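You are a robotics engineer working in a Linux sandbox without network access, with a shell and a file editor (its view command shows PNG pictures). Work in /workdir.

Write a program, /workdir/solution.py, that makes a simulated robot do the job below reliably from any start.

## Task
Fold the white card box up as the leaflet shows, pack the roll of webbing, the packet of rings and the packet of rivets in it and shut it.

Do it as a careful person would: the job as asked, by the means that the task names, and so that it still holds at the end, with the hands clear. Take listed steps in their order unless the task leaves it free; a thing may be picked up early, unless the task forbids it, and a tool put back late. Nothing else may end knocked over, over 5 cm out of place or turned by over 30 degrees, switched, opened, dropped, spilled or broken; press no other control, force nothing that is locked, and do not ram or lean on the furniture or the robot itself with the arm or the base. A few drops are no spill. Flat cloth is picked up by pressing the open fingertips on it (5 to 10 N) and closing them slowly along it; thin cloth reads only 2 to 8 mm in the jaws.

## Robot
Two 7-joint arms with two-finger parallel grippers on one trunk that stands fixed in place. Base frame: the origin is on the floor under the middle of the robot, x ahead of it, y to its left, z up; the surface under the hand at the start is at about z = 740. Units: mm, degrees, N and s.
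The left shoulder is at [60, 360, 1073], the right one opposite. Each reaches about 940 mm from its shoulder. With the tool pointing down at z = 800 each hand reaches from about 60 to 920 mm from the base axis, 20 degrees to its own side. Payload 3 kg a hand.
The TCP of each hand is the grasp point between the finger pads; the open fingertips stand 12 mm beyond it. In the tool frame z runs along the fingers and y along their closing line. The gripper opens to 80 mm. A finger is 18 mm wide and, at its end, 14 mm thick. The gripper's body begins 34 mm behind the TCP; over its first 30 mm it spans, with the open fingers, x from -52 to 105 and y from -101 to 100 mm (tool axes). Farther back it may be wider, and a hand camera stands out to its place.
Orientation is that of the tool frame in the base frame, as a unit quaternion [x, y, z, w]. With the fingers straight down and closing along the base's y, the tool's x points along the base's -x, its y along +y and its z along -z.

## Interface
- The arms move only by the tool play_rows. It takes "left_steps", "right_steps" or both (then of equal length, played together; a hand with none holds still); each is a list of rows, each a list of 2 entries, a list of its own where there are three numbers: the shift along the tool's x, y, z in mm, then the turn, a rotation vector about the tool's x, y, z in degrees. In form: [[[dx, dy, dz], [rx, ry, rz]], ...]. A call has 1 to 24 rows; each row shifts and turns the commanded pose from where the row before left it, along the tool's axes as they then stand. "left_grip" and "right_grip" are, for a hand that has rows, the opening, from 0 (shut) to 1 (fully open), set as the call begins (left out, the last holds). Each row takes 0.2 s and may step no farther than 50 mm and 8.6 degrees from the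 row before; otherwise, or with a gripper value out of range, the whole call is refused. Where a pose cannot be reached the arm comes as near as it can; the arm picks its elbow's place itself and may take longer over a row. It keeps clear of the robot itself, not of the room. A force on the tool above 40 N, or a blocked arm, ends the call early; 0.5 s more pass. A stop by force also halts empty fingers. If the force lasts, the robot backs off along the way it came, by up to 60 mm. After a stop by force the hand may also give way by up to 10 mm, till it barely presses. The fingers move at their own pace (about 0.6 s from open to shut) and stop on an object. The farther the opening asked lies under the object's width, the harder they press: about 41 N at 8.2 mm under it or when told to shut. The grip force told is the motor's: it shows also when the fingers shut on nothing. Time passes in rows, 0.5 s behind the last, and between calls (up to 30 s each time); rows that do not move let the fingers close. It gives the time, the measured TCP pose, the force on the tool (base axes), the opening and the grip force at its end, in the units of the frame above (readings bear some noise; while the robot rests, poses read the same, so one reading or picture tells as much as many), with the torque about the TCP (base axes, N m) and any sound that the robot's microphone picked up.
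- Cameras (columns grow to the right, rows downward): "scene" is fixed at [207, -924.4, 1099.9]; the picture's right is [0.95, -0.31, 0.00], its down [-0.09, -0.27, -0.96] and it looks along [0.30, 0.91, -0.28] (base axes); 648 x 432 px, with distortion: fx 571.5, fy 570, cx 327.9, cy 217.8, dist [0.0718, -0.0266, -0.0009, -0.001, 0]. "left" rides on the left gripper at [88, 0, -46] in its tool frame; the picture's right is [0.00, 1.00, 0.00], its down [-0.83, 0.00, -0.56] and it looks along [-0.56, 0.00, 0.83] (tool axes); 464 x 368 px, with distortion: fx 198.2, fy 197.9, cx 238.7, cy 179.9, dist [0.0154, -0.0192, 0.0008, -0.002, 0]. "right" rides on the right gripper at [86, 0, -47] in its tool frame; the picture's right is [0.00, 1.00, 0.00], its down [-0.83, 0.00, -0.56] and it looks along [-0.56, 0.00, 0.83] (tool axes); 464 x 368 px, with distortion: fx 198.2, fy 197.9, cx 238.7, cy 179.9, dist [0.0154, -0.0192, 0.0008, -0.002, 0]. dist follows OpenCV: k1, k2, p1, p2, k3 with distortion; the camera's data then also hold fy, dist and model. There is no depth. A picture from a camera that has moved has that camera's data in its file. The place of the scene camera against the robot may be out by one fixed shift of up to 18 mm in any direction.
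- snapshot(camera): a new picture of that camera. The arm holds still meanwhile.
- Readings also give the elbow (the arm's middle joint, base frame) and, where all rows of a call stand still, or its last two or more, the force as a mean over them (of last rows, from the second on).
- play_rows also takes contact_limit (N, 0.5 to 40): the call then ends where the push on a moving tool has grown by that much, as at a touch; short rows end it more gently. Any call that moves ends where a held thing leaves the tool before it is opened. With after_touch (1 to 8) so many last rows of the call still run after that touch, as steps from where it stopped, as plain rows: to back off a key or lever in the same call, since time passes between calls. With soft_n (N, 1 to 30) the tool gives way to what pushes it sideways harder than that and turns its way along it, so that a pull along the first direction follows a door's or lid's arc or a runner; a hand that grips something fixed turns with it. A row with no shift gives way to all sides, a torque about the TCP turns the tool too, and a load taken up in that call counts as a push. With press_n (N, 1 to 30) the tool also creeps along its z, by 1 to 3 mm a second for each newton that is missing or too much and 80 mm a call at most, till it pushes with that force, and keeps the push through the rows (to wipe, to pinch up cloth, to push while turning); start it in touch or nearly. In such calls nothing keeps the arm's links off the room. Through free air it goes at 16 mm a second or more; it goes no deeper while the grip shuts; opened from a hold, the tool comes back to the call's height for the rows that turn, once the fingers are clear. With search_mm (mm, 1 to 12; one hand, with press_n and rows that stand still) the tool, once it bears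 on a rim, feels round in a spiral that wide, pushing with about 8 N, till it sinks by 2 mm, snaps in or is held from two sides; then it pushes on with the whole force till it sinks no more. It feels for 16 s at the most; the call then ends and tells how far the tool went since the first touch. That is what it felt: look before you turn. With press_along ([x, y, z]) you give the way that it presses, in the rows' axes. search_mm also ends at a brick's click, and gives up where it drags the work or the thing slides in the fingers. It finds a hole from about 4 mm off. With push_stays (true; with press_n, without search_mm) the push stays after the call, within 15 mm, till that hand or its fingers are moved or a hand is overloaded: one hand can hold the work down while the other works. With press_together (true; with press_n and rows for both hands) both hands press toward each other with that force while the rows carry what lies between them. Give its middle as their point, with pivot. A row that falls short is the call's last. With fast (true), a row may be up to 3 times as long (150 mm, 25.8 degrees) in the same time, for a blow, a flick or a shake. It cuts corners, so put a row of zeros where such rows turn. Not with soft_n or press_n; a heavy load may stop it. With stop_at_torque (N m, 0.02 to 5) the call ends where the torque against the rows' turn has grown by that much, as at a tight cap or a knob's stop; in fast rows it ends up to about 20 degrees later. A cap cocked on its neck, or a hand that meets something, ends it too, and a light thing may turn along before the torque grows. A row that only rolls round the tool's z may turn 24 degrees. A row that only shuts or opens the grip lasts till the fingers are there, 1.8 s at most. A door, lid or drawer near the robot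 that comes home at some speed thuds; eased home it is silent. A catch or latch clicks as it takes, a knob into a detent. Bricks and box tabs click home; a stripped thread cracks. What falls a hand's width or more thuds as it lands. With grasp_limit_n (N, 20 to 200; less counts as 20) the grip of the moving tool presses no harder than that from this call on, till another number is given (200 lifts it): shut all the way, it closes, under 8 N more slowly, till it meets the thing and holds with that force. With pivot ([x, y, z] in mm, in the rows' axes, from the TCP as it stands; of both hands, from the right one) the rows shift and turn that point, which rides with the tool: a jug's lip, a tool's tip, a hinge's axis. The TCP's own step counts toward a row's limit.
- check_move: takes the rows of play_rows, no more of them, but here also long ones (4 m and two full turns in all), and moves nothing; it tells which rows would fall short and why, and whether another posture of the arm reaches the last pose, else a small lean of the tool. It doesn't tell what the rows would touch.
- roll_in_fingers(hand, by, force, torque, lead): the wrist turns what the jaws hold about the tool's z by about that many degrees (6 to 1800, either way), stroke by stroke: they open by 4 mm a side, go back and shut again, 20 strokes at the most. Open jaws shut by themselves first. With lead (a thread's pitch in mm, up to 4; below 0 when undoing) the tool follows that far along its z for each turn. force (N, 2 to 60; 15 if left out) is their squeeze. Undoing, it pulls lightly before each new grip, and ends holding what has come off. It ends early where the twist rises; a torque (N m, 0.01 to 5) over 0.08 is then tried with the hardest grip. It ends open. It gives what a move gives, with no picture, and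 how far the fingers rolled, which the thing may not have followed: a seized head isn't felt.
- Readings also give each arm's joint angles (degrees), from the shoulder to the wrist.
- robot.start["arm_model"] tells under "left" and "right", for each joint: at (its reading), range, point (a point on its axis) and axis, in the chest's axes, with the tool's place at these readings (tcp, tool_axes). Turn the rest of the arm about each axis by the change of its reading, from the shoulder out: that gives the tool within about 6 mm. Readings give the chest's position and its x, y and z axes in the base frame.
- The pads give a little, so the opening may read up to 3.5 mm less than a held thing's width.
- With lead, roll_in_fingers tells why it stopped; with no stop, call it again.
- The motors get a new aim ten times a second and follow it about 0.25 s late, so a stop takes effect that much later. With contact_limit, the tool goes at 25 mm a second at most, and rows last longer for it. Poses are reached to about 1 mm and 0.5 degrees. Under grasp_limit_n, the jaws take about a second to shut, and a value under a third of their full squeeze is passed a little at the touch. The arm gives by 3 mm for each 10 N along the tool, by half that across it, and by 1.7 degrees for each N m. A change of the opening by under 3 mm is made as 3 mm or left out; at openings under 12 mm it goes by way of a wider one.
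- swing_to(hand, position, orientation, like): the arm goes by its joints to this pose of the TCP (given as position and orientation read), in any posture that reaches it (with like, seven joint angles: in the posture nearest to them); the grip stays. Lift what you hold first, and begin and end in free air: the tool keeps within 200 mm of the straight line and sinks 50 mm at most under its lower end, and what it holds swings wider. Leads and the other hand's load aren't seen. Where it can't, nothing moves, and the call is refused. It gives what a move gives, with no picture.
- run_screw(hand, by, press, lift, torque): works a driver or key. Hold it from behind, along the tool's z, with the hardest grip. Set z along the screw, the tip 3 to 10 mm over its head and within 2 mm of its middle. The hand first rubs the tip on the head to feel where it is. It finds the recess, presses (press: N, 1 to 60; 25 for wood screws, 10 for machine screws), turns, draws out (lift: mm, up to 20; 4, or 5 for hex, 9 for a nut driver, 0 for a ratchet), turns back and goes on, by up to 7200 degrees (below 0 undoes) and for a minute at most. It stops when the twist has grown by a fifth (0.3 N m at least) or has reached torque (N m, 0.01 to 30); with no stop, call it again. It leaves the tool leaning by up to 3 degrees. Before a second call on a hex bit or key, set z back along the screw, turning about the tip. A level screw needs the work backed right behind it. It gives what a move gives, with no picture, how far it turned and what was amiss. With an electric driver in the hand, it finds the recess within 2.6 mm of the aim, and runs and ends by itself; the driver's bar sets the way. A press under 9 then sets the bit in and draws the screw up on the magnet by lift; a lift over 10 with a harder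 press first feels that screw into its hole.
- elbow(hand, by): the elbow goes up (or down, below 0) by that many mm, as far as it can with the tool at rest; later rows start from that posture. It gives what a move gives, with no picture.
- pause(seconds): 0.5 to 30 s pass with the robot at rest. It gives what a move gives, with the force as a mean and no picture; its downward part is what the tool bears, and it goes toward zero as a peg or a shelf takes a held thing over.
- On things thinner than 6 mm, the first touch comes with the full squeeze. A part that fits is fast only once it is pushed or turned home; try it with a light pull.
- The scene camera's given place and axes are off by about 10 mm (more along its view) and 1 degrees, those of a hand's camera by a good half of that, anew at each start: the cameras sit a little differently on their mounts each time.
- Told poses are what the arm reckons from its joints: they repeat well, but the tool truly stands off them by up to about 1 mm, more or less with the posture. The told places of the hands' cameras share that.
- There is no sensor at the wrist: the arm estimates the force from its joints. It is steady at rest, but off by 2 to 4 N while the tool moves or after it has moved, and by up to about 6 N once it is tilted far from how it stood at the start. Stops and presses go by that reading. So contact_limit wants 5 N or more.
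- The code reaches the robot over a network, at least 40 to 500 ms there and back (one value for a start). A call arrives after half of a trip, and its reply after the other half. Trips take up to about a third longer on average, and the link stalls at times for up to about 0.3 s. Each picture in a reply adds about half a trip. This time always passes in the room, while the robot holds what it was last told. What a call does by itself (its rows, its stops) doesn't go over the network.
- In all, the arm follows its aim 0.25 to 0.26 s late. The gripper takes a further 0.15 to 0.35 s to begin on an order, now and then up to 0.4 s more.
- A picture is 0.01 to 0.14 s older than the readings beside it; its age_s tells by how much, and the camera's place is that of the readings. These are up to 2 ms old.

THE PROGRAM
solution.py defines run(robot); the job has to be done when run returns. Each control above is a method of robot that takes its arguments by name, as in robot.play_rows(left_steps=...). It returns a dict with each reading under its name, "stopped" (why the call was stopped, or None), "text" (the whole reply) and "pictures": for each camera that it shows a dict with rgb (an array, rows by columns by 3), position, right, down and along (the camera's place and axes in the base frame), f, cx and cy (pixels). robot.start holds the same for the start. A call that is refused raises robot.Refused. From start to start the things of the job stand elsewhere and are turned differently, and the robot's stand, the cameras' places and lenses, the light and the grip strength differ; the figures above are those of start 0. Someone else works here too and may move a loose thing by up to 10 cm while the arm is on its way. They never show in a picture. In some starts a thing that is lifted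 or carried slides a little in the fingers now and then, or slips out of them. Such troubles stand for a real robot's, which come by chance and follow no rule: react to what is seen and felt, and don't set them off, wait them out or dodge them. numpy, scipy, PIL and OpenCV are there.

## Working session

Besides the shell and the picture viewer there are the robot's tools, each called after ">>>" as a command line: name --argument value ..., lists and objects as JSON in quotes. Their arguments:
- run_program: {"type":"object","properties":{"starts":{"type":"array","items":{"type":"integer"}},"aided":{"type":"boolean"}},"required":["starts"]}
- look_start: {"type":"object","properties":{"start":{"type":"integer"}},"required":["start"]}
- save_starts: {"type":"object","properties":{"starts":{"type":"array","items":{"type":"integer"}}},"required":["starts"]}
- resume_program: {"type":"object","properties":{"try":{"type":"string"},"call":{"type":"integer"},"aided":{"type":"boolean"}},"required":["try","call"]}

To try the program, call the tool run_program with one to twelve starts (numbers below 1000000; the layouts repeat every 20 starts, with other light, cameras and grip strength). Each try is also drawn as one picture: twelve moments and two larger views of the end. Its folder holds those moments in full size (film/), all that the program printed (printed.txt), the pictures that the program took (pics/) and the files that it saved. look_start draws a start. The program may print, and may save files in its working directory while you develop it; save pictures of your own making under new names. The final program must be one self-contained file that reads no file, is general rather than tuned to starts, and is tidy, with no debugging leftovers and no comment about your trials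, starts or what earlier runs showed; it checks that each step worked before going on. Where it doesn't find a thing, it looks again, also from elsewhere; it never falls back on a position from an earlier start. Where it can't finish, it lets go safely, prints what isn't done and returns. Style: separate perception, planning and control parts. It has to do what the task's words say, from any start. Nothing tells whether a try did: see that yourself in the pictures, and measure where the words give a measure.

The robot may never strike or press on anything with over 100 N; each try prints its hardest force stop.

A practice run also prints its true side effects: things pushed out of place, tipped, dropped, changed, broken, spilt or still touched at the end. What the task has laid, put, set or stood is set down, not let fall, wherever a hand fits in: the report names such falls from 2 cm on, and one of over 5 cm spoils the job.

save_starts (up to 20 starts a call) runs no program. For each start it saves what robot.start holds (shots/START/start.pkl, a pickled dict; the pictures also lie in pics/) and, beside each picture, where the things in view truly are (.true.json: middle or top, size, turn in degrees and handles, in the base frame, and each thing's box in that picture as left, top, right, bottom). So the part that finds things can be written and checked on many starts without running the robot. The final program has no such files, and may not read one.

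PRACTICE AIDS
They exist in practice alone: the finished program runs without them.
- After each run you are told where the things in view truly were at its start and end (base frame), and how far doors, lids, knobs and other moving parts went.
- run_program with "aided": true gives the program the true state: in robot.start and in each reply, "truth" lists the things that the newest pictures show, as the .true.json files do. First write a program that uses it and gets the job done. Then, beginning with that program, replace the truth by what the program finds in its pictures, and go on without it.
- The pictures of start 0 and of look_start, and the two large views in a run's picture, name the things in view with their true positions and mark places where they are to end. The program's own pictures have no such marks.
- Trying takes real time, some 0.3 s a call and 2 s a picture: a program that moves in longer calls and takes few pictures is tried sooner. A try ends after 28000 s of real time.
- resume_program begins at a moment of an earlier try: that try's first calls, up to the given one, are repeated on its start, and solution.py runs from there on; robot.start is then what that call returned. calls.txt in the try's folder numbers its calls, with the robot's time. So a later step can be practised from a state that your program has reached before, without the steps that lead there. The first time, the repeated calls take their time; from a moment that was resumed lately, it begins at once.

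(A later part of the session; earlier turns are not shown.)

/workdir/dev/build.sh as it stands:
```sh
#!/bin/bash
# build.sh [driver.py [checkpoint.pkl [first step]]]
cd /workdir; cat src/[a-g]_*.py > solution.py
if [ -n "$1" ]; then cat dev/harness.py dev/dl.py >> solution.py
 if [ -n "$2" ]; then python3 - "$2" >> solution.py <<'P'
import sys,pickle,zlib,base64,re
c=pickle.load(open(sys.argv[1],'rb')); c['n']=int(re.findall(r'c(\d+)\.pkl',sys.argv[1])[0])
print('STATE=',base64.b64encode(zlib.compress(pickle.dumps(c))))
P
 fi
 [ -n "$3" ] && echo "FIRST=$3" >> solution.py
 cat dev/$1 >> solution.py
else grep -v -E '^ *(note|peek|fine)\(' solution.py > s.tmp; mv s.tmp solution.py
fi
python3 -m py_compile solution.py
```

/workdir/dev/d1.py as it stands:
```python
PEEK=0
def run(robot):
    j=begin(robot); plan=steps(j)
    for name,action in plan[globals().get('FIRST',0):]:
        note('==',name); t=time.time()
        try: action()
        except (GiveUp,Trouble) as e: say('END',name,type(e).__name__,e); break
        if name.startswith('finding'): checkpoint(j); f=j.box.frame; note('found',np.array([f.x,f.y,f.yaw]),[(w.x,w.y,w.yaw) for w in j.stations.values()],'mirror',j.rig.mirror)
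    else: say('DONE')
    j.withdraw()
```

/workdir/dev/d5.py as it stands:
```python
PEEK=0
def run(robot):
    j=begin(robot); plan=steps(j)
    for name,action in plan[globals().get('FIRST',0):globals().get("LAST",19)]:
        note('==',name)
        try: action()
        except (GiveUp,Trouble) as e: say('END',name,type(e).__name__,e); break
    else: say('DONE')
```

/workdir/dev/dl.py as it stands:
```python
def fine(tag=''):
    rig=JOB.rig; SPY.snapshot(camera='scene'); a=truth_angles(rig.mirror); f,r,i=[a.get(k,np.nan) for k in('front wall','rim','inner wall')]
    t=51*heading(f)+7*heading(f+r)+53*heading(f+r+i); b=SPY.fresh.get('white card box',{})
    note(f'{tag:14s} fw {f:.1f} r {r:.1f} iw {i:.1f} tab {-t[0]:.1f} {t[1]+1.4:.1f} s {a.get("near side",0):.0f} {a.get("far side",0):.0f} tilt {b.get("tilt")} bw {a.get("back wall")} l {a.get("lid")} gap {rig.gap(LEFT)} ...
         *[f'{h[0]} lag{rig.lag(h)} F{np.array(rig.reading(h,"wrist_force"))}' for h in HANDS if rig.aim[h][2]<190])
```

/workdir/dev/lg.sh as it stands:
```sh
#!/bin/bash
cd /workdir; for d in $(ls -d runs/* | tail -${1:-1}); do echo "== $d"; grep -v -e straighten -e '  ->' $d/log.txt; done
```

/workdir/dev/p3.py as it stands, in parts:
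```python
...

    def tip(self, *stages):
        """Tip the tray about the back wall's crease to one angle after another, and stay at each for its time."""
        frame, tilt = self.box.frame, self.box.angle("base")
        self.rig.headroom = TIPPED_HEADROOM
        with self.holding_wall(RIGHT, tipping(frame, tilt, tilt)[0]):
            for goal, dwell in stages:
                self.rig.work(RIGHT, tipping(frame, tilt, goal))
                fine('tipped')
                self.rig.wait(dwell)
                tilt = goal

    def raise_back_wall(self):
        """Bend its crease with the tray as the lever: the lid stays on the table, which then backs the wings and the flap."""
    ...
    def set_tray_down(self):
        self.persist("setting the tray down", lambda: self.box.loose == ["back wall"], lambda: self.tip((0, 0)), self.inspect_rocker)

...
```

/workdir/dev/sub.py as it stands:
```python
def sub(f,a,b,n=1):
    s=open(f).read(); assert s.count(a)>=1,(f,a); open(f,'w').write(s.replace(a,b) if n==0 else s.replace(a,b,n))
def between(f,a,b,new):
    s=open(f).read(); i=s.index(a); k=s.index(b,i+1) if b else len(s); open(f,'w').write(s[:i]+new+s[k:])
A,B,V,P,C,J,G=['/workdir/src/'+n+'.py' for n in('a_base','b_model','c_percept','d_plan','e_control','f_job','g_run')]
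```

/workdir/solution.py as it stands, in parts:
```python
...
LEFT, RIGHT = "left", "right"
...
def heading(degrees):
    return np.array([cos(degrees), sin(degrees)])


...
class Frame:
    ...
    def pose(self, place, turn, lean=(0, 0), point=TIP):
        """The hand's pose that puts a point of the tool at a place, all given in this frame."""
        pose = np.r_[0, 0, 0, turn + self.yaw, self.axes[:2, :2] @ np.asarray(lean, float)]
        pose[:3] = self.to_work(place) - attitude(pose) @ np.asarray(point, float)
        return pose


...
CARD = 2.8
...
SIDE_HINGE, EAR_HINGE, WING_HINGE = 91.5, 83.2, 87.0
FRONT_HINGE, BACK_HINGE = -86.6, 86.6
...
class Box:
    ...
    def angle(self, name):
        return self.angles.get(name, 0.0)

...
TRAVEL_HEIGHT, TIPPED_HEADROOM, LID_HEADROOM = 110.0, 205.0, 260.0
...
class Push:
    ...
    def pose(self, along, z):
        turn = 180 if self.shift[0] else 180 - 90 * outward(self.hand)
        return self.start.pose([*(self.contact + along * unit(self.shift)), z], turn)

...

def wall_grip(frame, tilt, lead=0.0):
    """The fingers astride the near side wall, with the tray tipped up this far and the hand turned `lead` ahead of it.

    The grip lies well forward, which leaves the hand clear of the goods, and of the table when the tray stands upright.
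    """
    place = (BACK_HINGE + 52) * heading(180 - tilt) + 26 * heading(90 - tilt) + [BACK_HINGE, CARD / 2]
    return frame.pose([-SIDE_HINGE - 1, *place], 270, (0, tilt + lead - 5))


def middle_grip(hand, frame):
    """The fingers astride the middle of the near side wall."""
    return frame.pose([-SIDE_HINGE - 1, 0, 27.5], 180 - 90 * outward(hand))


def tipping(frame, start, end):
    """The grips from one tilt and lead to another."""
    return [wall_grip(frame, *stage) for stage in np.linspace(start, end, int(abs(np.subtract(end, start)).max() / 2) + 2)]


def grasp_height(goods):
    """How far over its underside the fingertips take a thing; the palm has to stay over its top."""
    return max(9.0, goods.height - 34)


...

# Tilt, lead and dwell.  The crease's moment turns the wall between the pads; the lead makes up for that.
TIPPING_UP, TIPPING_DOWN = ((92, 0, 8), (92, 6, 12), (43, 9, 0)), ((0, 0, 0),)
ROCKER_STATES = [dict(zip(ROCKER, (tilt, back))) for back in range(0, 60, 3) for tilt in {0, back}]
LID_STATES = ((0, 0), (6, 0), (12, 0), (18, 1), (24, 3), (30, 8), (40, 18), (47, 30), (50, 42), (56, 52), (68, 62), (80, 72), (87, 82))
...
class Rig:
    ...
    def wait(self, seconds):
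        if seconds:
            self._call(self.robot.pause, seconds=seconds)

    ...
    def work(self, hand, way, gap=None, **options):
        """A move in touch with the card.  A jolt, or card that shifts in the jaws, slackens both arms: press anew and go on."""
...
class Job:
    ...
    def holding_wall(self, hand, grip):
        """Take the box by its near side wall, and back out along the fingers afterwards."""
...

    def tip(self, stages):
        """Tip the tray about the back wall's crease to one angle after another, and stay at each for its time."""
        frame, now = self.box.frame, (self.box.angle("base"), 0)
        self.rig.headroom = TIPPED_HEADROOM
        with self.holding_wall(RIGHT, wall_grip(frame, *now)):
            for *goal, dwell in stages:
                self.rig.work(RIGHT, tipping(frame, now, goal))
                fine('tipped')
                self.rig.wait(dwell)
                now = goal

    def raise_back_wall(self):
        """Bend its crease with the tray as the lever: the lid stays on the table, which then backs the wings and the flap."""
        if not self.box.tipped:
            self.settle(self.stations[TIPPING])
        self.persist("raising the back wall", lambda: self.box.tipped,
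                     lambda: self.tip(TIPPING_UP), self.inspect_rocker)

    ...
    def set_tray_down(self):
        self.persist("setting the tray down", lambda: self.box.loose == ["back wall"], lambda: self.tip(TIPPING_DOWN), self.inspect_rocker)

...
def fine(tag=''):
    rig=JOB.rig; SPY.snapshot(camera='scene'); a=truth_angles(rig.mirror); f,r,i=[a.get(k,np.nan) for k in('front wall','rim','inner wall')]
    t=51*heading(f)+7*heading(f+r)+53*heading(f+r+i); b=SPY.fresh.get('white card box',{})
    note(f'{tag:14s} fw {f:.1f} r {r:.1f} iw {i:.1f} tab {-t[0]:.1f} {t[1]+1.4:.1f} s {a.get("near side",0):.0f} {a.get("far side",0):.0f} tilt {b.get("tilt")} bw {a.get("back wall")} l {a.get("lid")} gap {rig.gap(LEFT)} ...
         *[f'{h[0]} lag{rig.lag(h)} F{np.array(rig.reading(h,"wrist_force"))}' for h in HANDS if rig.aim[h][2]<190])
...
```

```bash
cd /workdir && bash dev/lg.sh | cut -c1-200; bash dev/build.sh d5.py runs/113_start25/c312.pkl 9; echo "LAST=11" >> solution.py
```

```text
== runs/116_start21
[696]   peek start r=87 fw=89 iw=92 fp=72 l=-1 fs=89 ns=90 fwg=96 nwg=95 nbe=87 fbe=86 box 463 -108 -10 r lag[ 1.3 -0.7  7.1] F[ 1.4 -2.6 21.9]
[698]   peek half  box 463 -108 -10 r lag[ 1.3 -0.7  7.1] F[ 2.2 -2.9 21.3]
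[700]   peek [  0. 275. 115.]  box 463 -108 -10 r lag[ 1.3 -0.7  7.1] F[ 2.4 -2.9 21.1]
[702]   peek half  box 463 -108 -10 r lag[ 1.3 -0.7  7.1] F[ 2.6 -2.8 20.5]
[704]   peek [ -0. 259. 117.] bw=38 box 463 -108 -10 r lag[ 1.3 -0.7  7.1] F[ 2.8 -2.9 20.3]
[706]   peek half l=0 bw=49 box 463 -108 -10 r lag[ 1.3 -0.8  7.1] F[ 2.6 -3.5 20.2]
[708]   peek [  0. 193. 174.] l=2 bw=59 nbe=88 box 463 -108 -10 r lag[ 1.2 -0.9  7. ] F[ 2.8 -3.5 20.3]
[710]   peek half bw=66 box 463 -108 -10 r lag[ 1.2 -0.9  7. ] F[ 2.6 -3.  20.4]
[712]   peek [  0. 143. 188.] l=3 bw=73 fbe=88 box 463 -108 -10 r lag[ 1.2 -0.9  7. ] F[ 2.8 -2.9 20.1]
[714]   peek half l=4 bw=80 fbe=89 box 463 -108 -10 r lag[ 1.2 -0.9  7. ] F[ 2.4 -3.1 20.4]
[716]   peek [  0.  99. 188.] fw=90 l=5 bw=86 box 463 -108 -10 r lag[ 1.2 -0.9  7. ] F[ 2.5 -3.2 20.1]
[718]   peek half l=6 bw=90 fbe=90 box 463 -108 -10 r lag[ 1.2 -0.9  7. ] F[ 2.8 -3.2 20. ]
[720]   peek [ -0.  69. 182.] l=12 box 463 -108 -10 r lag[ 1.2 -1.   7.1] F[ 2.3 -3.9 20.5]
[722]   peek half l=18 box 463 -108 -10 r lag[ 1.2 -1.   7.1] F[ 2.5 -3.8 19.8]
[724]   peek [  0.  44. 173.] l=25 box 463 -108 -10 r lag[ 1.2 -1.1  7.1] F[ 2.7 -3.4 20.2]
[726]   peek half l=29 box 463 -108 -10 r lag[ 1.2 -0.9  7.1] F[ 2.3 -3.5 20.7]
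[728]   peek [  0.  45. 132.] l=35 nbe=90 box 463 -108 -10 r lag[ 1.2 -0.9  7.1] F[ 2.5 -3.8 20. ]
[730]   peek half l=39 box 463 -108 -10 r lag[ 1.2 -0.9  7.1] F[ 2.5 -4.4 20.7]
[732]   peek [  0.  34. 125.] l=43 box 463 -108 -10 r lag[ 1.2 -1.   7.1] F[ 2.2 -3.5 20.4]
[734]   peek half l=47 box 463 -108 -10 r lag[ 1.2 -0.9  7.1] F[ 1.2 -3.7 20.5]
[736]   peek [  0.  27. 117.] l=49 fw=89 fp=70 box 463 -108 -10 r lag[ 1.2 -1.   7.1] F[ 1.8 -4.9 19.5]
```

>>> resume_program --try "113_start25" --call 312 --aided true

```text
start 25: the program ran to its end; ended at 831 s after 107 calls; force stops 0; side effects: none; picture: runs/117_start25/film.png
truly, at the start (base frame, mm): white card box middle [440.0, -10.0, 741.0], turned 12.0 degrees; roll of webbing middle [361.0, -285.0, 750.0], turned 133.0 degrees; white card box inside top [440.0, -9.0, 743.0], turned 12.0 degrees; packet of rings middle [471.0, -335.0, 750.0], turned -102.0 degrees; packet of rivets middle [575.0, 432.0, 750.0], turned 141.0 degrees; white card box right lid wing middle [497.0, 230.0, 741.0], turned to 0.0 degrees (shut 90.0, open 0.0); leaflet middle [742.0, 150.0, 873.0], turned -101.0 degrees; white card box right back ear middle [531.0, 124.0, 741.0], turned to 0.0 degrees (shut 90.0, open 0.0); white card box lid middle [393.0, 204.0, 741.0], turned to 0.0 degrees (shut 90.0, open 0.0); white card box back wall middle [416.0, 99.0, 741.0], turned to -0.0 degrees (shut 90.0, open 0.0); white card box lid flap middle [371.0, 304.0, 741.0], turned to 0.0 degrees (shut 90.0, open 0.0); white card box inner wall middle [477.0, -176.0, 741.0], turned to -0.0 degrees (shut 90.0, open 0.0); white card box right side middle [555.0, 15.0, 741.0], turned to 0.0 degrees (shut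 90.0, open 0.0); white card box right front ear middle [579.0, -95.0, 741.0], turned to -0.0 degrees (shut 90.0, open 0.0); white card box wall top middle [470.0, -148.0, 741.0], turned to -0.0 degrees (shut 90.0, open 0.0); white card box front wall middle [464.0, -120.0, 741.0], turned to -0.0 degrees (shut 90.0, open 0.0)
truly, at the end (base frame, mm): white card box middle [341.0, -87.0, 795.0], turned -6.0 degrees; roll of webbing middle [412.0, -440.0, 750.0], turned 133.0 degrees; white card box inside top [342.0, -85.0, 796.0], turned -6.0 degrees; packet of rings middle [516.0, -376.0, 750.0], turned -102.0 degrees; packet of rivets middle [575.0, 432.0, 750.0], turned 141.0 degrees; white card box right lid wing middle [447.0, 107.0, 761.0], turned to 94.8 degrees (shut 90.0, open 0.0); white card box lid middle [362.0, 112.0, 742.0], turned to -0.2 degrees (shut 90.0, open 0.0); white card box right side middle [434.0, -81.0, 816.0], turned to 89.2 degrees (shut 90.0, open 0.0); white card box right back ear middle [413.0, -11.0, 763.0], turned to 85.8 degrees (shut 90.0, open 0.0); white card box front wall middle [336.0, -139.0, 870.0], turned to 89.4 degrees (shut 90.0, open 0.0); white card box wall top middle [338.0, -120.0, 888.0], turned to 86.1 degrees (shut 90.0, open 0.0); white card box inner wall middle [337.0, -133.0, 866.0], turned to 93.1 degrees (shut 90.0, open 0.0); white card box lid flap middle [372.0, 214.0, 742.0], turned to 0.0 degrees (shut 90.0, open 0.0); white card box back wall middle [351.0, 6.0, 742.0], turned to 38.7 degrees (shut 90.0, open 0.0); white card box left back ear middle [287.0, 1.0, 763.0], turned to 87.0 degrees (shut 90.0, open 0.0); white card box left side middle [252.0, -62.0, 816.0], turned to 89.8 degrees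 (shut 90.0, open 0.0)
truly, parts that move: white card box right lid wing turns from 90 (shut) to 0 (open) degrees: 0 at the start, 0 to 170.4 on the way, 94.8 at the end; white card box right back ear turns from 90 (shut) to 0 (open) degrees: 0 at the start, 0 to 90.1 on the way, 85.8 at the end; white card box lid turns from 90 (shut) to 0 (open) degrees: 0 at the start, -0.5 to 9.8 on the way, -0.2 at the end; white card box back wall turns from 90 (shut) to 0 (open) degrees: -0 at the start, -0 to 90.5 on the way, 38.7 at the end; white card box lid flap turns from 90 (shut) to 0 (open) degrees: 0 at the start, 0 to 0.1 on the way, 0 at the end; white card box inner wall turns from 90 (shut) to 0 (open) degrees: -0 at the start, -0 to 93.1 on the way, 93.1 at the end; white card box right side turns from 90 (shut) to 0 (open) degrees: 0 at the start, 0 to 89.4 on the way, 89.2 at the end; white card box right front ear turns from 90 (shut) to 0 (open) degrees: -0 at the start, -0 to -0 on the way, -0 at the end
DONE
```

```bash
cd /workdir && bash dev/lg.sh | cut -c1-200;  grep -E "bear_down/work" $(ls -d runs/* | tail -1)/trace.txt | cut -c1-110
```

```text
== runs/117_start25
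[312] == raising the back wall
[316] approach 0.68 [ 0.7 -1.4  0. ] -0.2
[319] held           fw 89.4 r 86.5 iw 92.6 tab 7.8 -0.1 s 90 89 tilt 0 bw -0.0 l 0.0 gap 70.0 2.8 g 23.7 clicks 0 r lag[ 0.  -0.3 -0.4] F[-1.4  0.4  0.8]
[322] tipped         fw 89.4 r 86.5 iw 92.7 tab 7.7 -0.1 s 90 89 tilt 84 bw 84.4 l -0.2 gap 70.0 2.8 g 23.5 clicks 0 r lag[-0.3  1.4  3.8] F[ 0.  -0.2 15. ]
[325] tipped         fw 89.4 r 86.5 iw 92.7 tab 7.7 -0.1 s 90 89 tilt 85 bw 85.0 l -0.2 gap 70.0 2.8 g 24.1 clicks 0 r lag[0.3 2.3 3.9] F[ 0.3  2.3 13.9]
[329] tipped         fw 89.4 r 86.4 iw 92.7 tab 7.8 -0.1 s 90 89 tilt 38 bw 36.5 l -0.3 gap 70.0 2.8 g 24.0 clicks 0 r lag[ 0.1 -0.2 -0. ] F[-1.   1.1 -0.7]
[331] free           fw 89.4 r 86.4 iw 92.7 tab 7.8 -0.1 s 90 89 tilt 0 bw 36.8 l -0.4 gap 70.0 44.2 g 0.0 clicks 0 r lag[-0.  -0.2 -0.5] F[-0.3  0.8  0.1]
[336] track 0.71
[336] inspect t=635 box 408.3 -93.0 -9.4 err 3.3 -0.0 0.6 | est b=0 bw=37 | true fbe=86 bw=37 fs=89 r=86 nbe=87 fw=89 iw=93
[340] approach 0.68 [-0.9 -0.4  0. ] -0.6
[343] held           fw 89.4 r 86.4 iw 92.8 tab 7.7 -0.1 s 90 89 tilt 0 bw 36.6 l -0.5 gap 70.0 2.8 g 23.9 clicks 0 r lag[ 0.1 -0.4  0.3] F[-1.3  0.1  1.2]
[346] tipped         fw 89.4 r 86.4 iw 92.8 tab 7.7 -0.1 s 90 89 tilt 91 bw 90.5 l 0.5 gap 70.0 2.8 g 24.3 clicks 0 r lag[-0.1  0.2  0.9] F[-0.1 -1.1  5.2]
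[349] tipped         fw 89.4 r 86.4 iw 92.8 tab 7.7 -0.1 s 90 89 tilt 91 bw 90.5 l 0.8 gap 70.0 2.8 g 24.3 clicks 0 r lag[-0.   0.5  1.8] F[ 0.  -0.9  6.3]
[353] tipped         fw 89.4 r 86.3 iw 92.9 tab 7.7 -0.1 s 90 89 tilt 43 bw 42.9 l -0.2 gap 70.0 2.8 g 23.8 clicks 0 r lag[-0.2  0.1  0.4] F[-0.3 -0.3  4.3]
[355] free           fw 89.4 r 86.3 iw 92.9 tab 7.7 -0.1 s 90 89 tilt 40 bw 40.1 l -0.3 gap 70.0 44.2 g 0.1 clicks 0 r lag[-0.3  0.2 -0.8] F[-0.8  0.1  0.5]
[360] track 0.81
[360] inspect t=699 box 409.5 -90.1 -9.5 err 1.7 0.9 -0.5 | est b=37 bw=37 | true ns=90 bw=40 b=40
[360] == folding the far wing
[364] approach 0.62 [0.7 0.2 0. ] -0.5
[367] held           fw 89.4 r 86.3 iw 92.9 tab 7.7 -0.1 s 90 89 tilt 40 bw 40.1 l -0.3 gap 70.0 2.8 g 23.8 clicks 0 r lag[-0.5 -0.3  0.4] F[-1.6  0.6  0.4]
[370] free           fw 89.4 r 86.3 iw 92.9 tab 7.7 -0.1 s 90 89 tilt 40 bw 40.1 l -0.4 gap 70.0 43.7 g 0.2 clicks 0 r lag[-0.1  0.4  0.3] F[0.5 0.1 0.5]
[375] approach 0.88 [ 0.1 -0.8  0. ] -0.5
[383] bite far wing dz -0.12 z 0.3 then 1.2 resisted 5.3
[384]    left 6.0
[398] track 0.72
[398] inspect t=783 box 339.1 -105.6 -6.4 err -0.9 0.6 -0.4 | est b=39 bw=39 fwg=86 | true fwg=87
[402] approach 0.86 [ 1.6 -0.   0. ] 0.3
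[419] track 0.77
[419] inspect t=831 box 338.8 -105.2 -6.2 err -0.1 1.0 -0.2 | est b=38 bw=38 fwg=93 | true fwg=95
377 play_rows bear_down/work | l p[331 160  17] q[ -48   48   63  158 -118   46  113] e[288 505 516] | r p[ 48
404 play_rows bear_down/work | l p[332 160  17] q[ -47   46   62  158 -118   44  113] e[287 497 523] | r p[ 48
```

```bash
cd /workdir/dev && python3 - <<'E'
from sub import *
between(P,"def wall_grip(","def middle_grip(",'''def wall_grip(frame, tilt, squeeze=0.0):
    """The fingers astride the near side wall, with the tray tipped up this far.

    The grip lies well forward, which leaves the hand clear of the goods, and of the table when the tray stands upright.
    """
    place = (BACK_HINGE + 52 - squeeze) * heading(180 - tilt) + 26 * heading(90 - tilt) + [BACK_HINGE, CARD / 2]
    return frame.pose([-SIDE_HINGE - 1, *place], 270, (0, tilt - 5))


''')
between(P,"def tipping(","def grasp_height(",'''def tipping(frame, start, end):
    """Near upright the hand presses the crease on the table; else it would skid, and the wall turn between the pads."""
    return [wall_grip(frame, tilt, np.interp(tilt, [50, 65], [0, 3])) for tilt in np.linspace(start, end, int(abs(end - start) / 2) + 2)]


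''')
between(P,"# Tilt, lead and dwell.","ROCKER_STATES",'UPRIGHT, TIPPED_REST = 91.0, 44.0\n')
between(J,"    def tip(self","    def raise_back_wall",'''    def tip(self, *stages):
        """Tip the tray about the back wall's crease to one angle after another, and stay at each for its time."""
        frame, tilt = self.box.frame, self.box.angle("base")
        self.rig.headroom = TIPPED_HEADROOM
        with self.holding_wall(RIGHT, wall_grip(frame, tilt)):
            for goal, dwell in stages:
                self.rig.work(RIGHT, tipping(frame, tilt, goal))
                fine('tipped')
                self.rig.wait(dwell)
                tilt = goal

''')
sub(J,"lambda: self.tip(TIPPING_UP)","lambda: self.tip((50,0),(65,0),(78,0),(UPRIGHT, 20), (TIPPED_REST, 0))")
sub(J,"lambda: self.tip(TIPPING_DOWN)","lambda: self.tip((0, 0))")
E
cd ..; bash dev/build.sh d5.py runs/113_start25/c312.pkl 9; echo "LAST=10" >> solution.py
```

```text
(no output)
```

>>> resume_program --try "113_start25" --call 312 --aided true

```text
start 25: the program ran to its end; ended at 700 s after 54 calls; force stops 0; side effects: none; picture: runs/118_start25/film.png
truly, at the start (base frame, mm): white card box middle [440.0, -10.0, 741.0], turned 12.0 degrees; roll of webbing middle [361.0, -285.0, 750.0], turned 133.0 degrees; white card box inside top [440.0, -9.0, 743.0], turned 12.0 degrees; packet of rings middle [471.0, -335.0, 750.0], turned -102.0 degrees; packet of rivets middle [575.0, 432.0, 750.0], turned 141.0 degrees; white card box right lid wing middle [497.0, 230.0, 741.0], turned to 0.0 degrees (shut 90.0, open 0.0); leaflet middle [742.0, 150.0, 873.0], turned -101.0 degrees; white card box right back ear middle [531.0, 124.0, 741.0], turned to 0.0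 degrees (shut 90.0, open 0.0); white card box lid middle [393.0, 204.0, 741.0], turned to 0.0 degrees (shut 90.0, open 0.0); white card box back wall middle [416.0, 99.0, 741.0], turned to -0.0 degrees (shut 90.0, open 0.0); white card box lid flap middle [371.0, 304.0, 741.0], turned to 0.0 degrees (shut 90.0, open 0.0); white card box inner wall middle [477.0, -176.0, 741.0], turned to -0.0 degrees (shut 90.0, open 0.0); white card box right side middle [555.0, 15.0, 741.0], turned to 0.0 degrees (shut 90.0, open 0.0); white card box right front ear middle [579.0, -95.0, 741.0], turned to -0.0 degrees (shut 90.0, open 0.0); white card box wall top middle [470.0, -148.0, 741.0], turned to -0.0 degrees (shut 90.0, open 0.0); white card box front wall middle [464.0, -120.0, 741.0], turned to -0.0 degrees (shut 90.0, open 0.0)
truly, at the end (base frame, mm): white card box middle [412.0, -67.0, 797.0], turned -9.0 degrees; roll of webbing middle [412.0, -440.0, 750.0], turned 133.0 degrees; white card box inside top [412.0, -64.0, 797.0], turned -9.0 degrees; packet of rings middle [516.0, -376.0, 750.0], turned -102.0 degrees; packet of rivets middle [575.0, 432.0, 750.0], turned 141.0 degrees; white card box wall top middle [406.0, -97.0, 890.0], turned to 86.2 degrees (shut 90.0, open 0.0); white card box inner wall middle [404.0, -110.0, 868.0], turned to 93.0 degrees (shut 90.0, open 0.0); white card box right side middle [505.0, -65.0, 817.0], turned to 89.3 degrees (shut 90.0, open 0.0); white card box front wall middle [403.0, -116.0, 872.0], turned to 89.4 degrees (shut 90.0, open 0.0); white card box right back ear middle [488.0, 4.0, 762.0], turned to 85.9 degrees (shut 90.0, open 0.0); white card box left side middle [324.0, -35.0, 817.0], turned to 90.0 degrees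 (shut 90.0, open 0.0); white card box back wall middle [427.0, 24.0, 742.0], turned to 40.0 degrees (shut 90.0, open 0.0); white card box left back ear middle [363.0, 24.0, 762.0], turned to 87.1 degrees (shut 90.0, open 0.0); white card box right lid wing middle [550.0, 116.0, 742.0], turned to 0.2 degrees (shut 90.0, open 0.0); white card box lid middle [444.0, 130.0, 742.0], turned to -0.2 degrees (shut 90.0, open 0.0); white card box left lid wing middle [340.0, 151.0, 742.0], turned to 0.4 degrees (shut 90.0, open 0.0)
truly, parts that move: white card box right lid wing turns from 90 (shut) to 0 (open) degrees: 0 at the start, 0 to 0.2 on the way, 0.2 at the end; white card box right back ear turns from 90 (shut) to 0 (open) degrees: 0 at the start, 0 to 91 on the way, 85.9 at the end; white card box lid turns from 90 (shut) to 0 (open) degrees: 0 at the start, -0.6 to 9.9 on the way, -0.2 at the end; white card box back wall turns from 90 (shut) to 0 (open) degrees: -0 at the start, -0 to 90.6 on the way, 40 at the end; white card box lid flap turns from 90 (shut) to 0 (open) degrees: 0 at the start, 0 to 0 on the way, 0 at the end; white card box inner wall turns from 90 (shut) to 0 (open) degrees: -0 at the start, -0 to 93 on the way, 93 at the end; white card box right side turns from 90 (shut) to 0 (open) degrees: 0 at the start, 0 to 89.4 on the way, 89.3 at the end; white card box right front ear turns from 90 (shut) to 0 (open) degrees: -0 at the start, -0 to -0 on the way, -0 at the end
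DONE
```

```bash
cd /workdir && bash dev/lg.sh | sed -E 's/fw .* s [0-9]+ [0-9]+ //' | cut -c1-160
```

```text
== runs/118_start25
[312] == raising the back wall
[316] approach 0.66 [ 0.9 -1.   0. ] -0.2
[319] held           tilt 0 bw -0.0 l 0.0 gap 70.0 2.8 g 23.9 clicks 0 r lag[ 0.2 -0.  -0.1] F[-0.4  0.2  1.8]
[322] tipped         tilt 43 bw 34.0 l 8.9 gap 70.0 2.8 g 24.1 clicks 0 r lag[-0.4  0.6 -0.9] F[-0.7 -0.7  0.3]
[324] tipped         tilt 57 bw 55.3 l 1.8 gap 70.0 2.8 g 24.1 clicks 0 r lag[ 0.1  1.3 -1. ] F[-1.  -1.4  2.4]
[326] tipped         tilt 70 bw 69.9 l -0.1 gap 70.0 2.8 g 24.0 clicks 0 r lag[0.4 1.3 1.7] F[-0.9 -2.6 11.8]
[328] tipped         tilt 83 bw 83.2 l -0.3 gap 70.0 2.8 g 23.9 clicks 0 r lag[0.8 2.7 6.1] F[-0.8  0.7 23.9]
[332] tipped         tilt 36 bw 34.3 l -0.6 gap 70.0 2.8 g 23.7 clicks 0 r lag[ 0.1  0.7 -2.5] F[-1.   1.1 -0.2]
[334] free           tilt 0 bw 36.3 l -0.6 gap 70.0 44.2 g 0.1 clicks 0 r lag[ 0.   0.9 -2.4] F[-1.2  1.2  0.4]
[339] track 0.65
[339] inspect t=635 box 408.6 -88.1 -9.5 err 1.6 0.9 -0.5 | est b=0 bw=36 | true fbe=86 bw=36 fs=89 r=86 nbe=87 fw=89 iw=93
[343] approach 0.6 [ 1.2 -1.1  0. ] -0.1
[346] held           tilt 0 bw 36.0 l -0.6 gap 70.0 2.8 g 24.2 clicks 0 r lag[ 0.  -0.3  0. ] F[-1.   0.6  2.3]
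[349] tipped         tilt 50 bw 49.4 l 0.4 gap 70.0 2.8 g 24.0 clicks 0 r lag[-0.2  0.7 -0.6] F[-0.3 -1.6 -2. ]
[351] tipped         tilt 65 bw 64.8 l -0.2 gap 70.0 2.8 g 23.4 clicks 0 r lag[0.7 0.6 1.6] F[-1.1 -2.2  6.7]
[353] tipped         tilt 78 bw 77.9 l -0.2 gap 70.0 2.8 g 24.4 clicks 0 r lag[0.3 1.3 1.7] F[-1.1 -3.3  8.5]
[355] tipped         tilt 91 bw 90.6 l 0.2 gap 70.0 2.8 g 23.6 clicks 0 r lag[0.1 1.8 2. ] F[-0.1 -1.  10.1]
[359] tipped         tilt 44 bw 43.7 l -0.2 gap 70.0 2.8 g 23.6 clicks 0 r lag[ 0.3  1.6 -1.5] F[-0.1  0.9  0.5]
[361] free           tilt 40 bw 40.0 l -0.2 gap 70.0 44.2 g 0.1 clicks 0 r lag[ 0.2  1.6 -1.5] F[ 0.3  1.  -0.7]
[366] track 0.8
[366] inspect t=700 box 409.6 -85.1 -9.6 err 0.8 1.9 -0.6 | est b=37 bw=37 | true ns=90 bw=40 b=40
```

```bash
cd /workdir/dev && python3 - <<'E'
from sub import *
between(P,"def wall_grip(","def middle_grip(",'''def wall_grip(frame, tilt, lead=0.0):
    """The fingers astride the near side wall, with the tray tipped up this far and the hand turned `lead` farther.

    The grip lies well forward, which leaves the hand clear of the goods, and of the table when the tray stands upright.
    """
    place = (BACK_HINGE + 52) * heading(180 - tilt) + 26 * heading(90 - tilt) + [BACK_HINGE, CARD / 2]
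    return frame.pose([-SIDE_HINGE - 1, *place], 270, (0, tilt + lead - 7))


''')
between(P,"def tipping(","def grasp_height(",'''def tipping(frame, start, end):
    """The grips from one tilt and lead to another."""
    return [wall_grip(frame, *stage) for stage in np.linspace(start, end, int(abs(end[0] - start[0]) / 2) + 2)]


''')
sub(P,'UPRIGHT, TIPPED_REST = 91.0, 44.0\n','''# Tilt, lead and dwell.  Half way up, the crease's moment turns the wall between the pads; the lead makes up for that.
TIPPING_UP, TIPPING_DOWN = ((25, 0, 0), (52, 9, 0), (92, 9, 25), (43, 9, 0)), ((0, 0, 0),)
''')
between(J,"    def tip(self","    def raise_back_wall",'''    def tip(self, stages):
        """Tip the tray about the back wall's crease to one angle after another, and stay at each for its time."""
        frame, now = self.box.frame, (self.box.angle("base"), 0)
        self.rig.headroom = TIPPED_HEADROOM
        with self.holding_wall(RIGHT, wall_grip(frame, *now)):
            for *goal, dwell in stages:
                self.rig.work(RIGHT, tipping(frame, now, goal))
                fine('tipped')
                self.rig.wait(dwell)
                now = goal

''')
sub(J,"lambda: self.tip((50,0),(65,0),(78,0),(UPRIGHT, 20), (TIPPED_REST, 0))","lambda: self.tip(TIPPING_UP)")
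sub(J,"lambda: self.tip((0, 0))","lambda: self.tip(TIPPING_DOWN)")
E
cd ..; bash dev/build.sh d5.py runs/113_start25/c312.pkl 9; echo "LAST=10" >> solution.py
```

```text
(no output)
```

>>> resume_program --try "113_start25" --call 312 --aided true

```text
start 25: the program ran to its end; ended at 707 s after 48 calls; force stops 0; side effects: none; picture: runs/119_start25/film.png
truly, at the start (base frame, mm): white card box middle [440.0, -10.0, 741.0], turned 12.0 degrees; roll of webbing middle [361.0, -285.0, 750.0], turned 133.0 degrees; white card box inside top [440.0, -9.0, 743.0], turned 12.0 degrees; packet of rings middle [471.0, -335.0, 750.0], turned -102.0 degrees; packet of rivets middle [575.0, 432.0, 750.0], turned 141.0 degrees; white card box right lid wing middle [497.0, 230.0, 741.0], turned to 0.0 degrees (shut 90.0, open 0.0); leaflet middle [742.0, 150.0, 873.0], turned -101.0 degrees; white card box right back ear middle [531.0, 124.0, 741.0], turned to 0.0 degrees (shut 90.0, open 0.0); white card box lid middle [393.0, 204.0, 741.0], turned to 0.0 degrees (shut 90.0, open 0.0); white card box back wall middle [416.0, 99.0, 741.0], turned to -0.0 degrees (shut 90.0, open 0.0); white card box lid flap middle [371.0, 304.0, 741.0], turned to 0.0 degrees (shut 90.0, open 0.0); white card box inner wall middle [477.0, -176.0, 741.0], turned to -0.0 degrees (shut 90.0, open 0.0); white card box right side middle [555.0, 15.0, 741.0], turned to 0.0 degrees (shut 90.0, open 0.0); white card box right front ear middle [579.0, -95.0, 741.0], turned to -0.0 degrees (shut 90.0, open 0.0); white card box wall top middle [470.0, -148.0, 741.0], turned to -0.0 degrees (shut 90.0, open 0.0); white card box front wall middle [464.0, -120.0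, 741.0], turned to -0.0 degrees (shut 90.0, open 0.0)
truly, at the end (base frame, mm): white card box middle [410.0, -74.0, 797.0], turned -9.0 degrees; roll of webbing middle [412.0, -440.0, 750.0], turned 133.0 degrees; white card box inside top [411.0, -72.0, 797.0], turned -9.0 degrees; packet of rings middle [516.0, -376.0, 750.0], turned -102.0 degrees; packet of rivets middle [575.0, 432.0, 750.0], turned 141.0 degrees; white card box wall top middle [405.0, -105.0, 890.0], turned to 86.2 degrees (shut 90.0, open 0.0); white card box right side middle [504.0, -72.0, 817.0], turned to 89.3 degrees (shut 90.0, open 0.0); white card box inner wall middle [403.0, -118.0, 868.0], turned to 93.0 degrees (shut 90.0, open 0.0); white card box front wall middle [402.0, -123.0, 872.0], turned to 89.4 degrees (shut 90.0, open 0.0); white card box right back ear middle [486.0, -3.0, 762.0], turned to 85.9 degrees (shut 90.0, open 0.0); white card box left side middle [323.0, -43.0, 817.0], turned to 90.0 degrees (shut 90.0, open 0.0); white card box back wall middle [425.0, 17.0, 742.0], turned to 40.0 degrees (shut 90.0, open 0.0); white card box left back ear middle [361.0, 17.0, 762.0], turned to 87.1 degrees (shut 90.0, open 0.0); white card box right lid wing middle [548.0, 109.0, 742.0], turned to 0.2 degrees (shut 90.0, open 0.0); white card box lid middle [443.0, 123.0, 742.0], turned to -0.2 degrees (shut 90.0, open 0.0); white card box left lid wing middle [338.0, 143.0, 742.0], turned to 0.4 degrees (shut 90.0, open 0.0)
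truly, parts that move: white card box right lid wing turns from 90 (shut) to 0 (open) degrees: 0 at the start, 0 to 0.2 on the way, 0.2 at the end; white card box right back ear turns from 90 (shut) to 0 (open) degrees: 0 at the start, 0 to 90.3 on the way, 85.9 at the end; white card box lid turns from 90 (shut) to 0 (open) degrees: 0 at the start, -0.6 to 8.5 on the way, -0.2 at the end; white card box back wall turns from 90 (shut) to 0 (open) degrees: -0 at the start, -0 to 90.5 on the way, 40 at the end; white card box lid flap turns from 90 (shut) to 0 (open) degrees: 0 at the start, 0 to 0.1 on the way, 0.1 at the end; white card box inner wall turns from 90 (shut) to 0 (open) degrees: -0 at the start, -0 to 93 on the way, 93 at the end; white card box right side turns from 90 (shut) to 0 (open) degrees: 0 at the start, 0 to 89.4 on the way, 89.3 at the end; white card box right front ear turns from 90 (shut) to 0 (open) degrees: -0 at the start, -0 to -0 on the way, -0 at the end
DONE
```

```bash
cd /workdir && bash dev/lg.sh | sed -E 's/fw .* s [0-9]+ [0-9]+ //' | cut -c1-160
```

```text
== runs/119_start25
[312] == raising the back wall
[316] approach 0.7 [ 1. -1.  0.] -0.2
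[319] held           tilt 0 bw -0.0 l 0.0 gap 70.0 2.8 g 23.9 clicks 0 r lag[-0.2 -0.1  0.3] F[-1.4  0.7  0.4]
[321] tipped         tilt 22 bw 13.2 l 8.5 gap 70.0 2.8 g 24.5 clicks 0 r lag[-0.7 -0.1  1. ] F[-0.5  0.2 -1.2]
[323] tipped         tilt 47 bw 43.1 l 4.4 gap 70.0 2.8 g 23.5 clicks 0 r lag[-0.5 -0.6  0.5] F[-1.2 -1.9 -0.4]
[325] tipped         tilt 86 bw 86.5 l -0.2 gap 70.0 2.8 g 24.3 clicks 0 r lag[-0.   1.   4.8] F[-0.4  0.2 13.5]
[329] tipped         tilt 37 bw 35.9 l -0.5 gap 70.0 2.8 g 23.7 clicks 0 r lag[-0.3 -1.6  1.1] F[ 0.  -0.7  0. ]
[331] free           tilt 0 bw 37.7 l -0.6 gap 70.0 44.2 g 0.0 clicks 0 r lag[-0.4 -1.3  0.4] F[-0.4 -1.4  0.1]
[336] track 0.7
[336] inspect t=639 box 408.2 -93.0 -9.5 err 3.2 -0.0 0.5 | est b=0 bw=38 | true fbe=86 bw=38 fs=89 r=86 nbe=87 fw=89 iw=93
[340] approach 0.67 [-0.9 -0.5  0. ] -0.5
[343] held           tilt 0 bw 37.4 l -0.6 gap 70.0 2.8 g 23.9 clicks 0 r lag[0.1 0.  0.3] F[-0.5  0.8  0.6]
[345] tipped         tilt 25 bw 35.6 l -0.6 gap 70.0 2.8 g 24.0 clicks 0 r lag[-0.1 -0.3  0.6] F[-0.5 -0.7 -1.4]
[347] tipped         tilt 54 bw 53.9 l -0.1 gap 70.0 2.8 g 23.9 clicks 0 r lag[-0.1  0.8  2.7] F[-2.  -2.4  6.8]
[349] tipped         tilt 93 bw 90.5 l 2.3 gap 70.0 2.8 g 23.9 clicks 0 r lag[0.1 0.4 2.3] F[-0.6 -1.7  5.5]
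[353] tipped         tilt 43 bw 43.5 l -0.2 gap 70.0 2.8 g 23.7 clicks 0 r lag[-0.6 -1.   1.3] F[-0.3  0.9 -0.4]
[355] free           tilt 40 bw 40.0 l -0.2 gap 70.0 44.2 g 0.1 clicks 0 r lag[-0.7 -1.   1. ] F[0.  1.  0.1]
[360] track 0.82
[360] inspect t=707 box 408.5 -92.6 -9.4 err 1.7 1.4 -0.4 | est b=38 bw=37 | true ns=90 bw=40 b=40
```

```bash
cd /workdir/dev && python3 - <<'E'
from sub import *
between(P,"# Tilt, lead and dwell.","ROCKER_STATES",'''# Tilt, lead and dwell.  The fresh crease is stiff enough to turn the wall between the pads; the lead makes up for that.
TIPPING_UP, TIPPING_DOWN = ((92, 0, 15), (42, 9, 0), (91, 9, 15), (44, 9, 0)), ((0, 0, 0),)
''')
E
cd ..; bash dev/build.sh d5.py runs/113_start25/c312.pkl 9; echo "LAST=10" >> solution.py
```

```text
(no output)
```

>>> resume_program --try "113_start25" --call 312 --aided true

```text
start 25: the program ran to its end; ended at 656 s after 28 calls; force stops 0; side effects: none; picture: runs/120_start25/film.png
truly, at the start (base frame, mm): white card box middle [440.0, -10.0, 741.0], turned 12.0 degrees; roll of webbing middle [361.0, -285.0, 750.0], turned 133.0 degrees; white card box inside top [440.0, -9.0, 743.0], turned 12.0 degrees; packet of rings middle [471.0, -335.0, 750.0], turned -102.0 degrees; packet of rivets middle [575.0, 432.0, 750.0], turned 141.0 degrees; white card box right lid wing middle [497.0, 230.0, 741.0], turned to 0.0 degrees (shut 90.0, open 0.0); leaflet middle [742.0, 150.0, 873.0], turned -101.0 degrees; white card box right back ear middle [531.0, 124.0, 741.0], turned to 0.0 degrees (shut 90.0, open 0.0); white card box lid middle [393.0, 204.0, 741.0], turned to 0.0 degrees (shut 90.0, open 0.0); white card box back wall middle [416.0, 99.0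, 741.0], turned to -0.0 degrees (shut 90.0, open 0.0); white card box lid flap middle [371.0, 304.0, 741.0], turned to 0.0 degrees (shut 90.0, open 0.0); white card box inner wall middle [477.0, -176.0, 741.0], turned to -0.0 degrees (shut 90.0, open 0.0); white card box right side middle [555.0, 15.0, 741.0], turned to 0.0 degrees (shut 90.0, open 0.0); white card box right front ear middle [579.0, -95.0, 741.0], turned to -0.0 degrees (shut 90.0, open 0.0); white card box wall top middle [470.0, -148.0, 741.0], turned to -0.0 degrees (shut 90.0, open 0.0); white card box front wall middle [464.0, -120.0, 741.0], turned to -0.0 degrees (shut 90.0, open 0.0)
truly, at the end (base frame, mm): white card box middle [405.0, -88.0, 796.0], turned -10.0 degrees; roll of webbing middle [412.0, -440.0, 750.0], turned 133.0 degrees; white card box inside top [405.0, -85.0, 796.0], turned -10.0 degrees; packet of rings middle [516.0, -376.0, 750.0], turned -102.0 degrees; packet of rivets middle [575.0, 432.0, 750.0], turned 141.0 degrees; white card box wall top middle [400.0, -120.0, 888.0], turned to 86.4 degrees (shut 90.0, open 0.0); white card box right side middle [498.0, -87.0, 816.0], turned to 89.3 degrees (shut 90.0, open 0.0); white card box inner wall middle [397.0, -132.0, 867.0], turned to 92.8 degrees (shut 90.0, open 0.0); white card box front wall middle [396.0, -138.0, 871.0], turned to 89.4 degrees (shut 90.0, open 0.0); white card box right back ear middle [481.0, -17.0, 762.0], turned to 86.0 degrees (shut 90.0, open 0.0); white card box left side middle [317.0, -56.0, 816.0], turned to 89.9 degrees (shut 90.0, open 0.0); white card box back wall middle [421.0, 4.0, 742.0], turned to 39.2 degrees (shut 90.0, open 0.0); white card box left back ear middle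 [357.0, 4.0, 763.0], turned to 87.0 degrees (shut 90.0, open 0.0); white card box right lid wing middle [544.0, 95.0, 742.0], turned to 0.3 degrees (shut 90.0, open 0.0); white card box lid middle [438.0, 110.0, 742.0], turned to -0.3 degrees (shut 90.0, open 0.0); white card box left lid wing middle [334.0, 131.0, 742.0], turned to 0.3 degrees (shut 90.0, open 0.0)
truly, parts that move: white card box right lid wing turns from 90 (shut) to 0 (open) degrees: 0 at the start, 0 to 0.3 on the way, 0.3 at the end; white card box right back ear turns from 90 (shut) to 0 (open) degrees: 0 at the start, 0 to 89.6 on the way, 86 at the end; white card box lid turns from 90 (shut) to 0 (open) degrees: 0 at the start, -0.3 to 10.5 on the way, -0.3 at the end; white card box back wall turns from 90 (shut) to 0 (open) degrees: -0 at the start, -0 to 89.9 on the way, 39.2 at the end; white card box lid flap turns from 90 (shut) to 0 (open) degrees: 0 at the start, 0 to 0.1 on the way, 0.1 at the end; white card box inner wall turns from 90 (shut) to 0 (open) degrees: -0 at the start, -0 to 92.8 on the way, 92.8 at the end; white card box right side turns from 90 (shut) to 0 (open) degrees: 0 at the start, 0 to 89.4 on the way, 89.3 at the end; white card box right front ear turns from 90 (shut) to 0 (open) degrees: -0 at the start, -0 to -0 on the way, -0 at the end
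DONE
```

```bash
cd /workdir && bash dev/lg.sh | sed -E 's/fw .* s [0-9]+ [0-9]+ //' | cut -c1-160
```

```text
== runs/120_start25
[312] == raising the back wall
[316] approach 0.68 [ 1.  -1.1  0. ] -0.2
[319] held           tilt 0 bw -0.0 l 0.0 gap 70.0 2.8 g 23.9 clicks 0 r lag[ 0.1 -0.7  0.3] F[-2.2  0.9  0.3]
[322] tipped         tilt 85 bw 84.9 l -0.0 gap 70.0 2.8 g 23.9 clicks 0 r lag[-0.8 -0.4  3.3] F[-0.9 -1.5  4.9]
[326] tipped         tilt 43 bw 43.2 l -0.1 gap 70.0 2.8 g 24.2 clicks 0 r lag[-0.4 -0.4  2.4] F[-0.7  0.7  0.3]
[329] tipped         tilt 92 bw 89.8 l 2.0 gap 70.0 2.8 g 24.0 clicks 0 r lag[-1.  -2.   2.2] F[ 0.5 -1.9  0.8]
[333] tipped         tilt 45 bw 44.7 l -0.0 gap 70.0 2.8 g 22.9 clicks 0 r lag[-0.9 -2.6  3.1] F[-2.1  0.5 -1.8]
[335] free           tilt 39 bw 39.2 l -0.3 gap 70.0 44.2 g 0.0 clicks 0 r lag[-0.9 -2.7  3.2] F[-1.8  0.4 -1.1]
[340] track 0.82
[340] inspect t=656 box 402.8 -105.7 -9.9 err 1.2 1.3 0.1 | est b=37 bw=37 | true r=86 fs=89 iw=93 fw=89 fbe=86 ns=90 bw=39 nbe=87 b=39
```

```bash
cd /workdir; bash dev/build.sh d1.py
```

```text
(no output)
```

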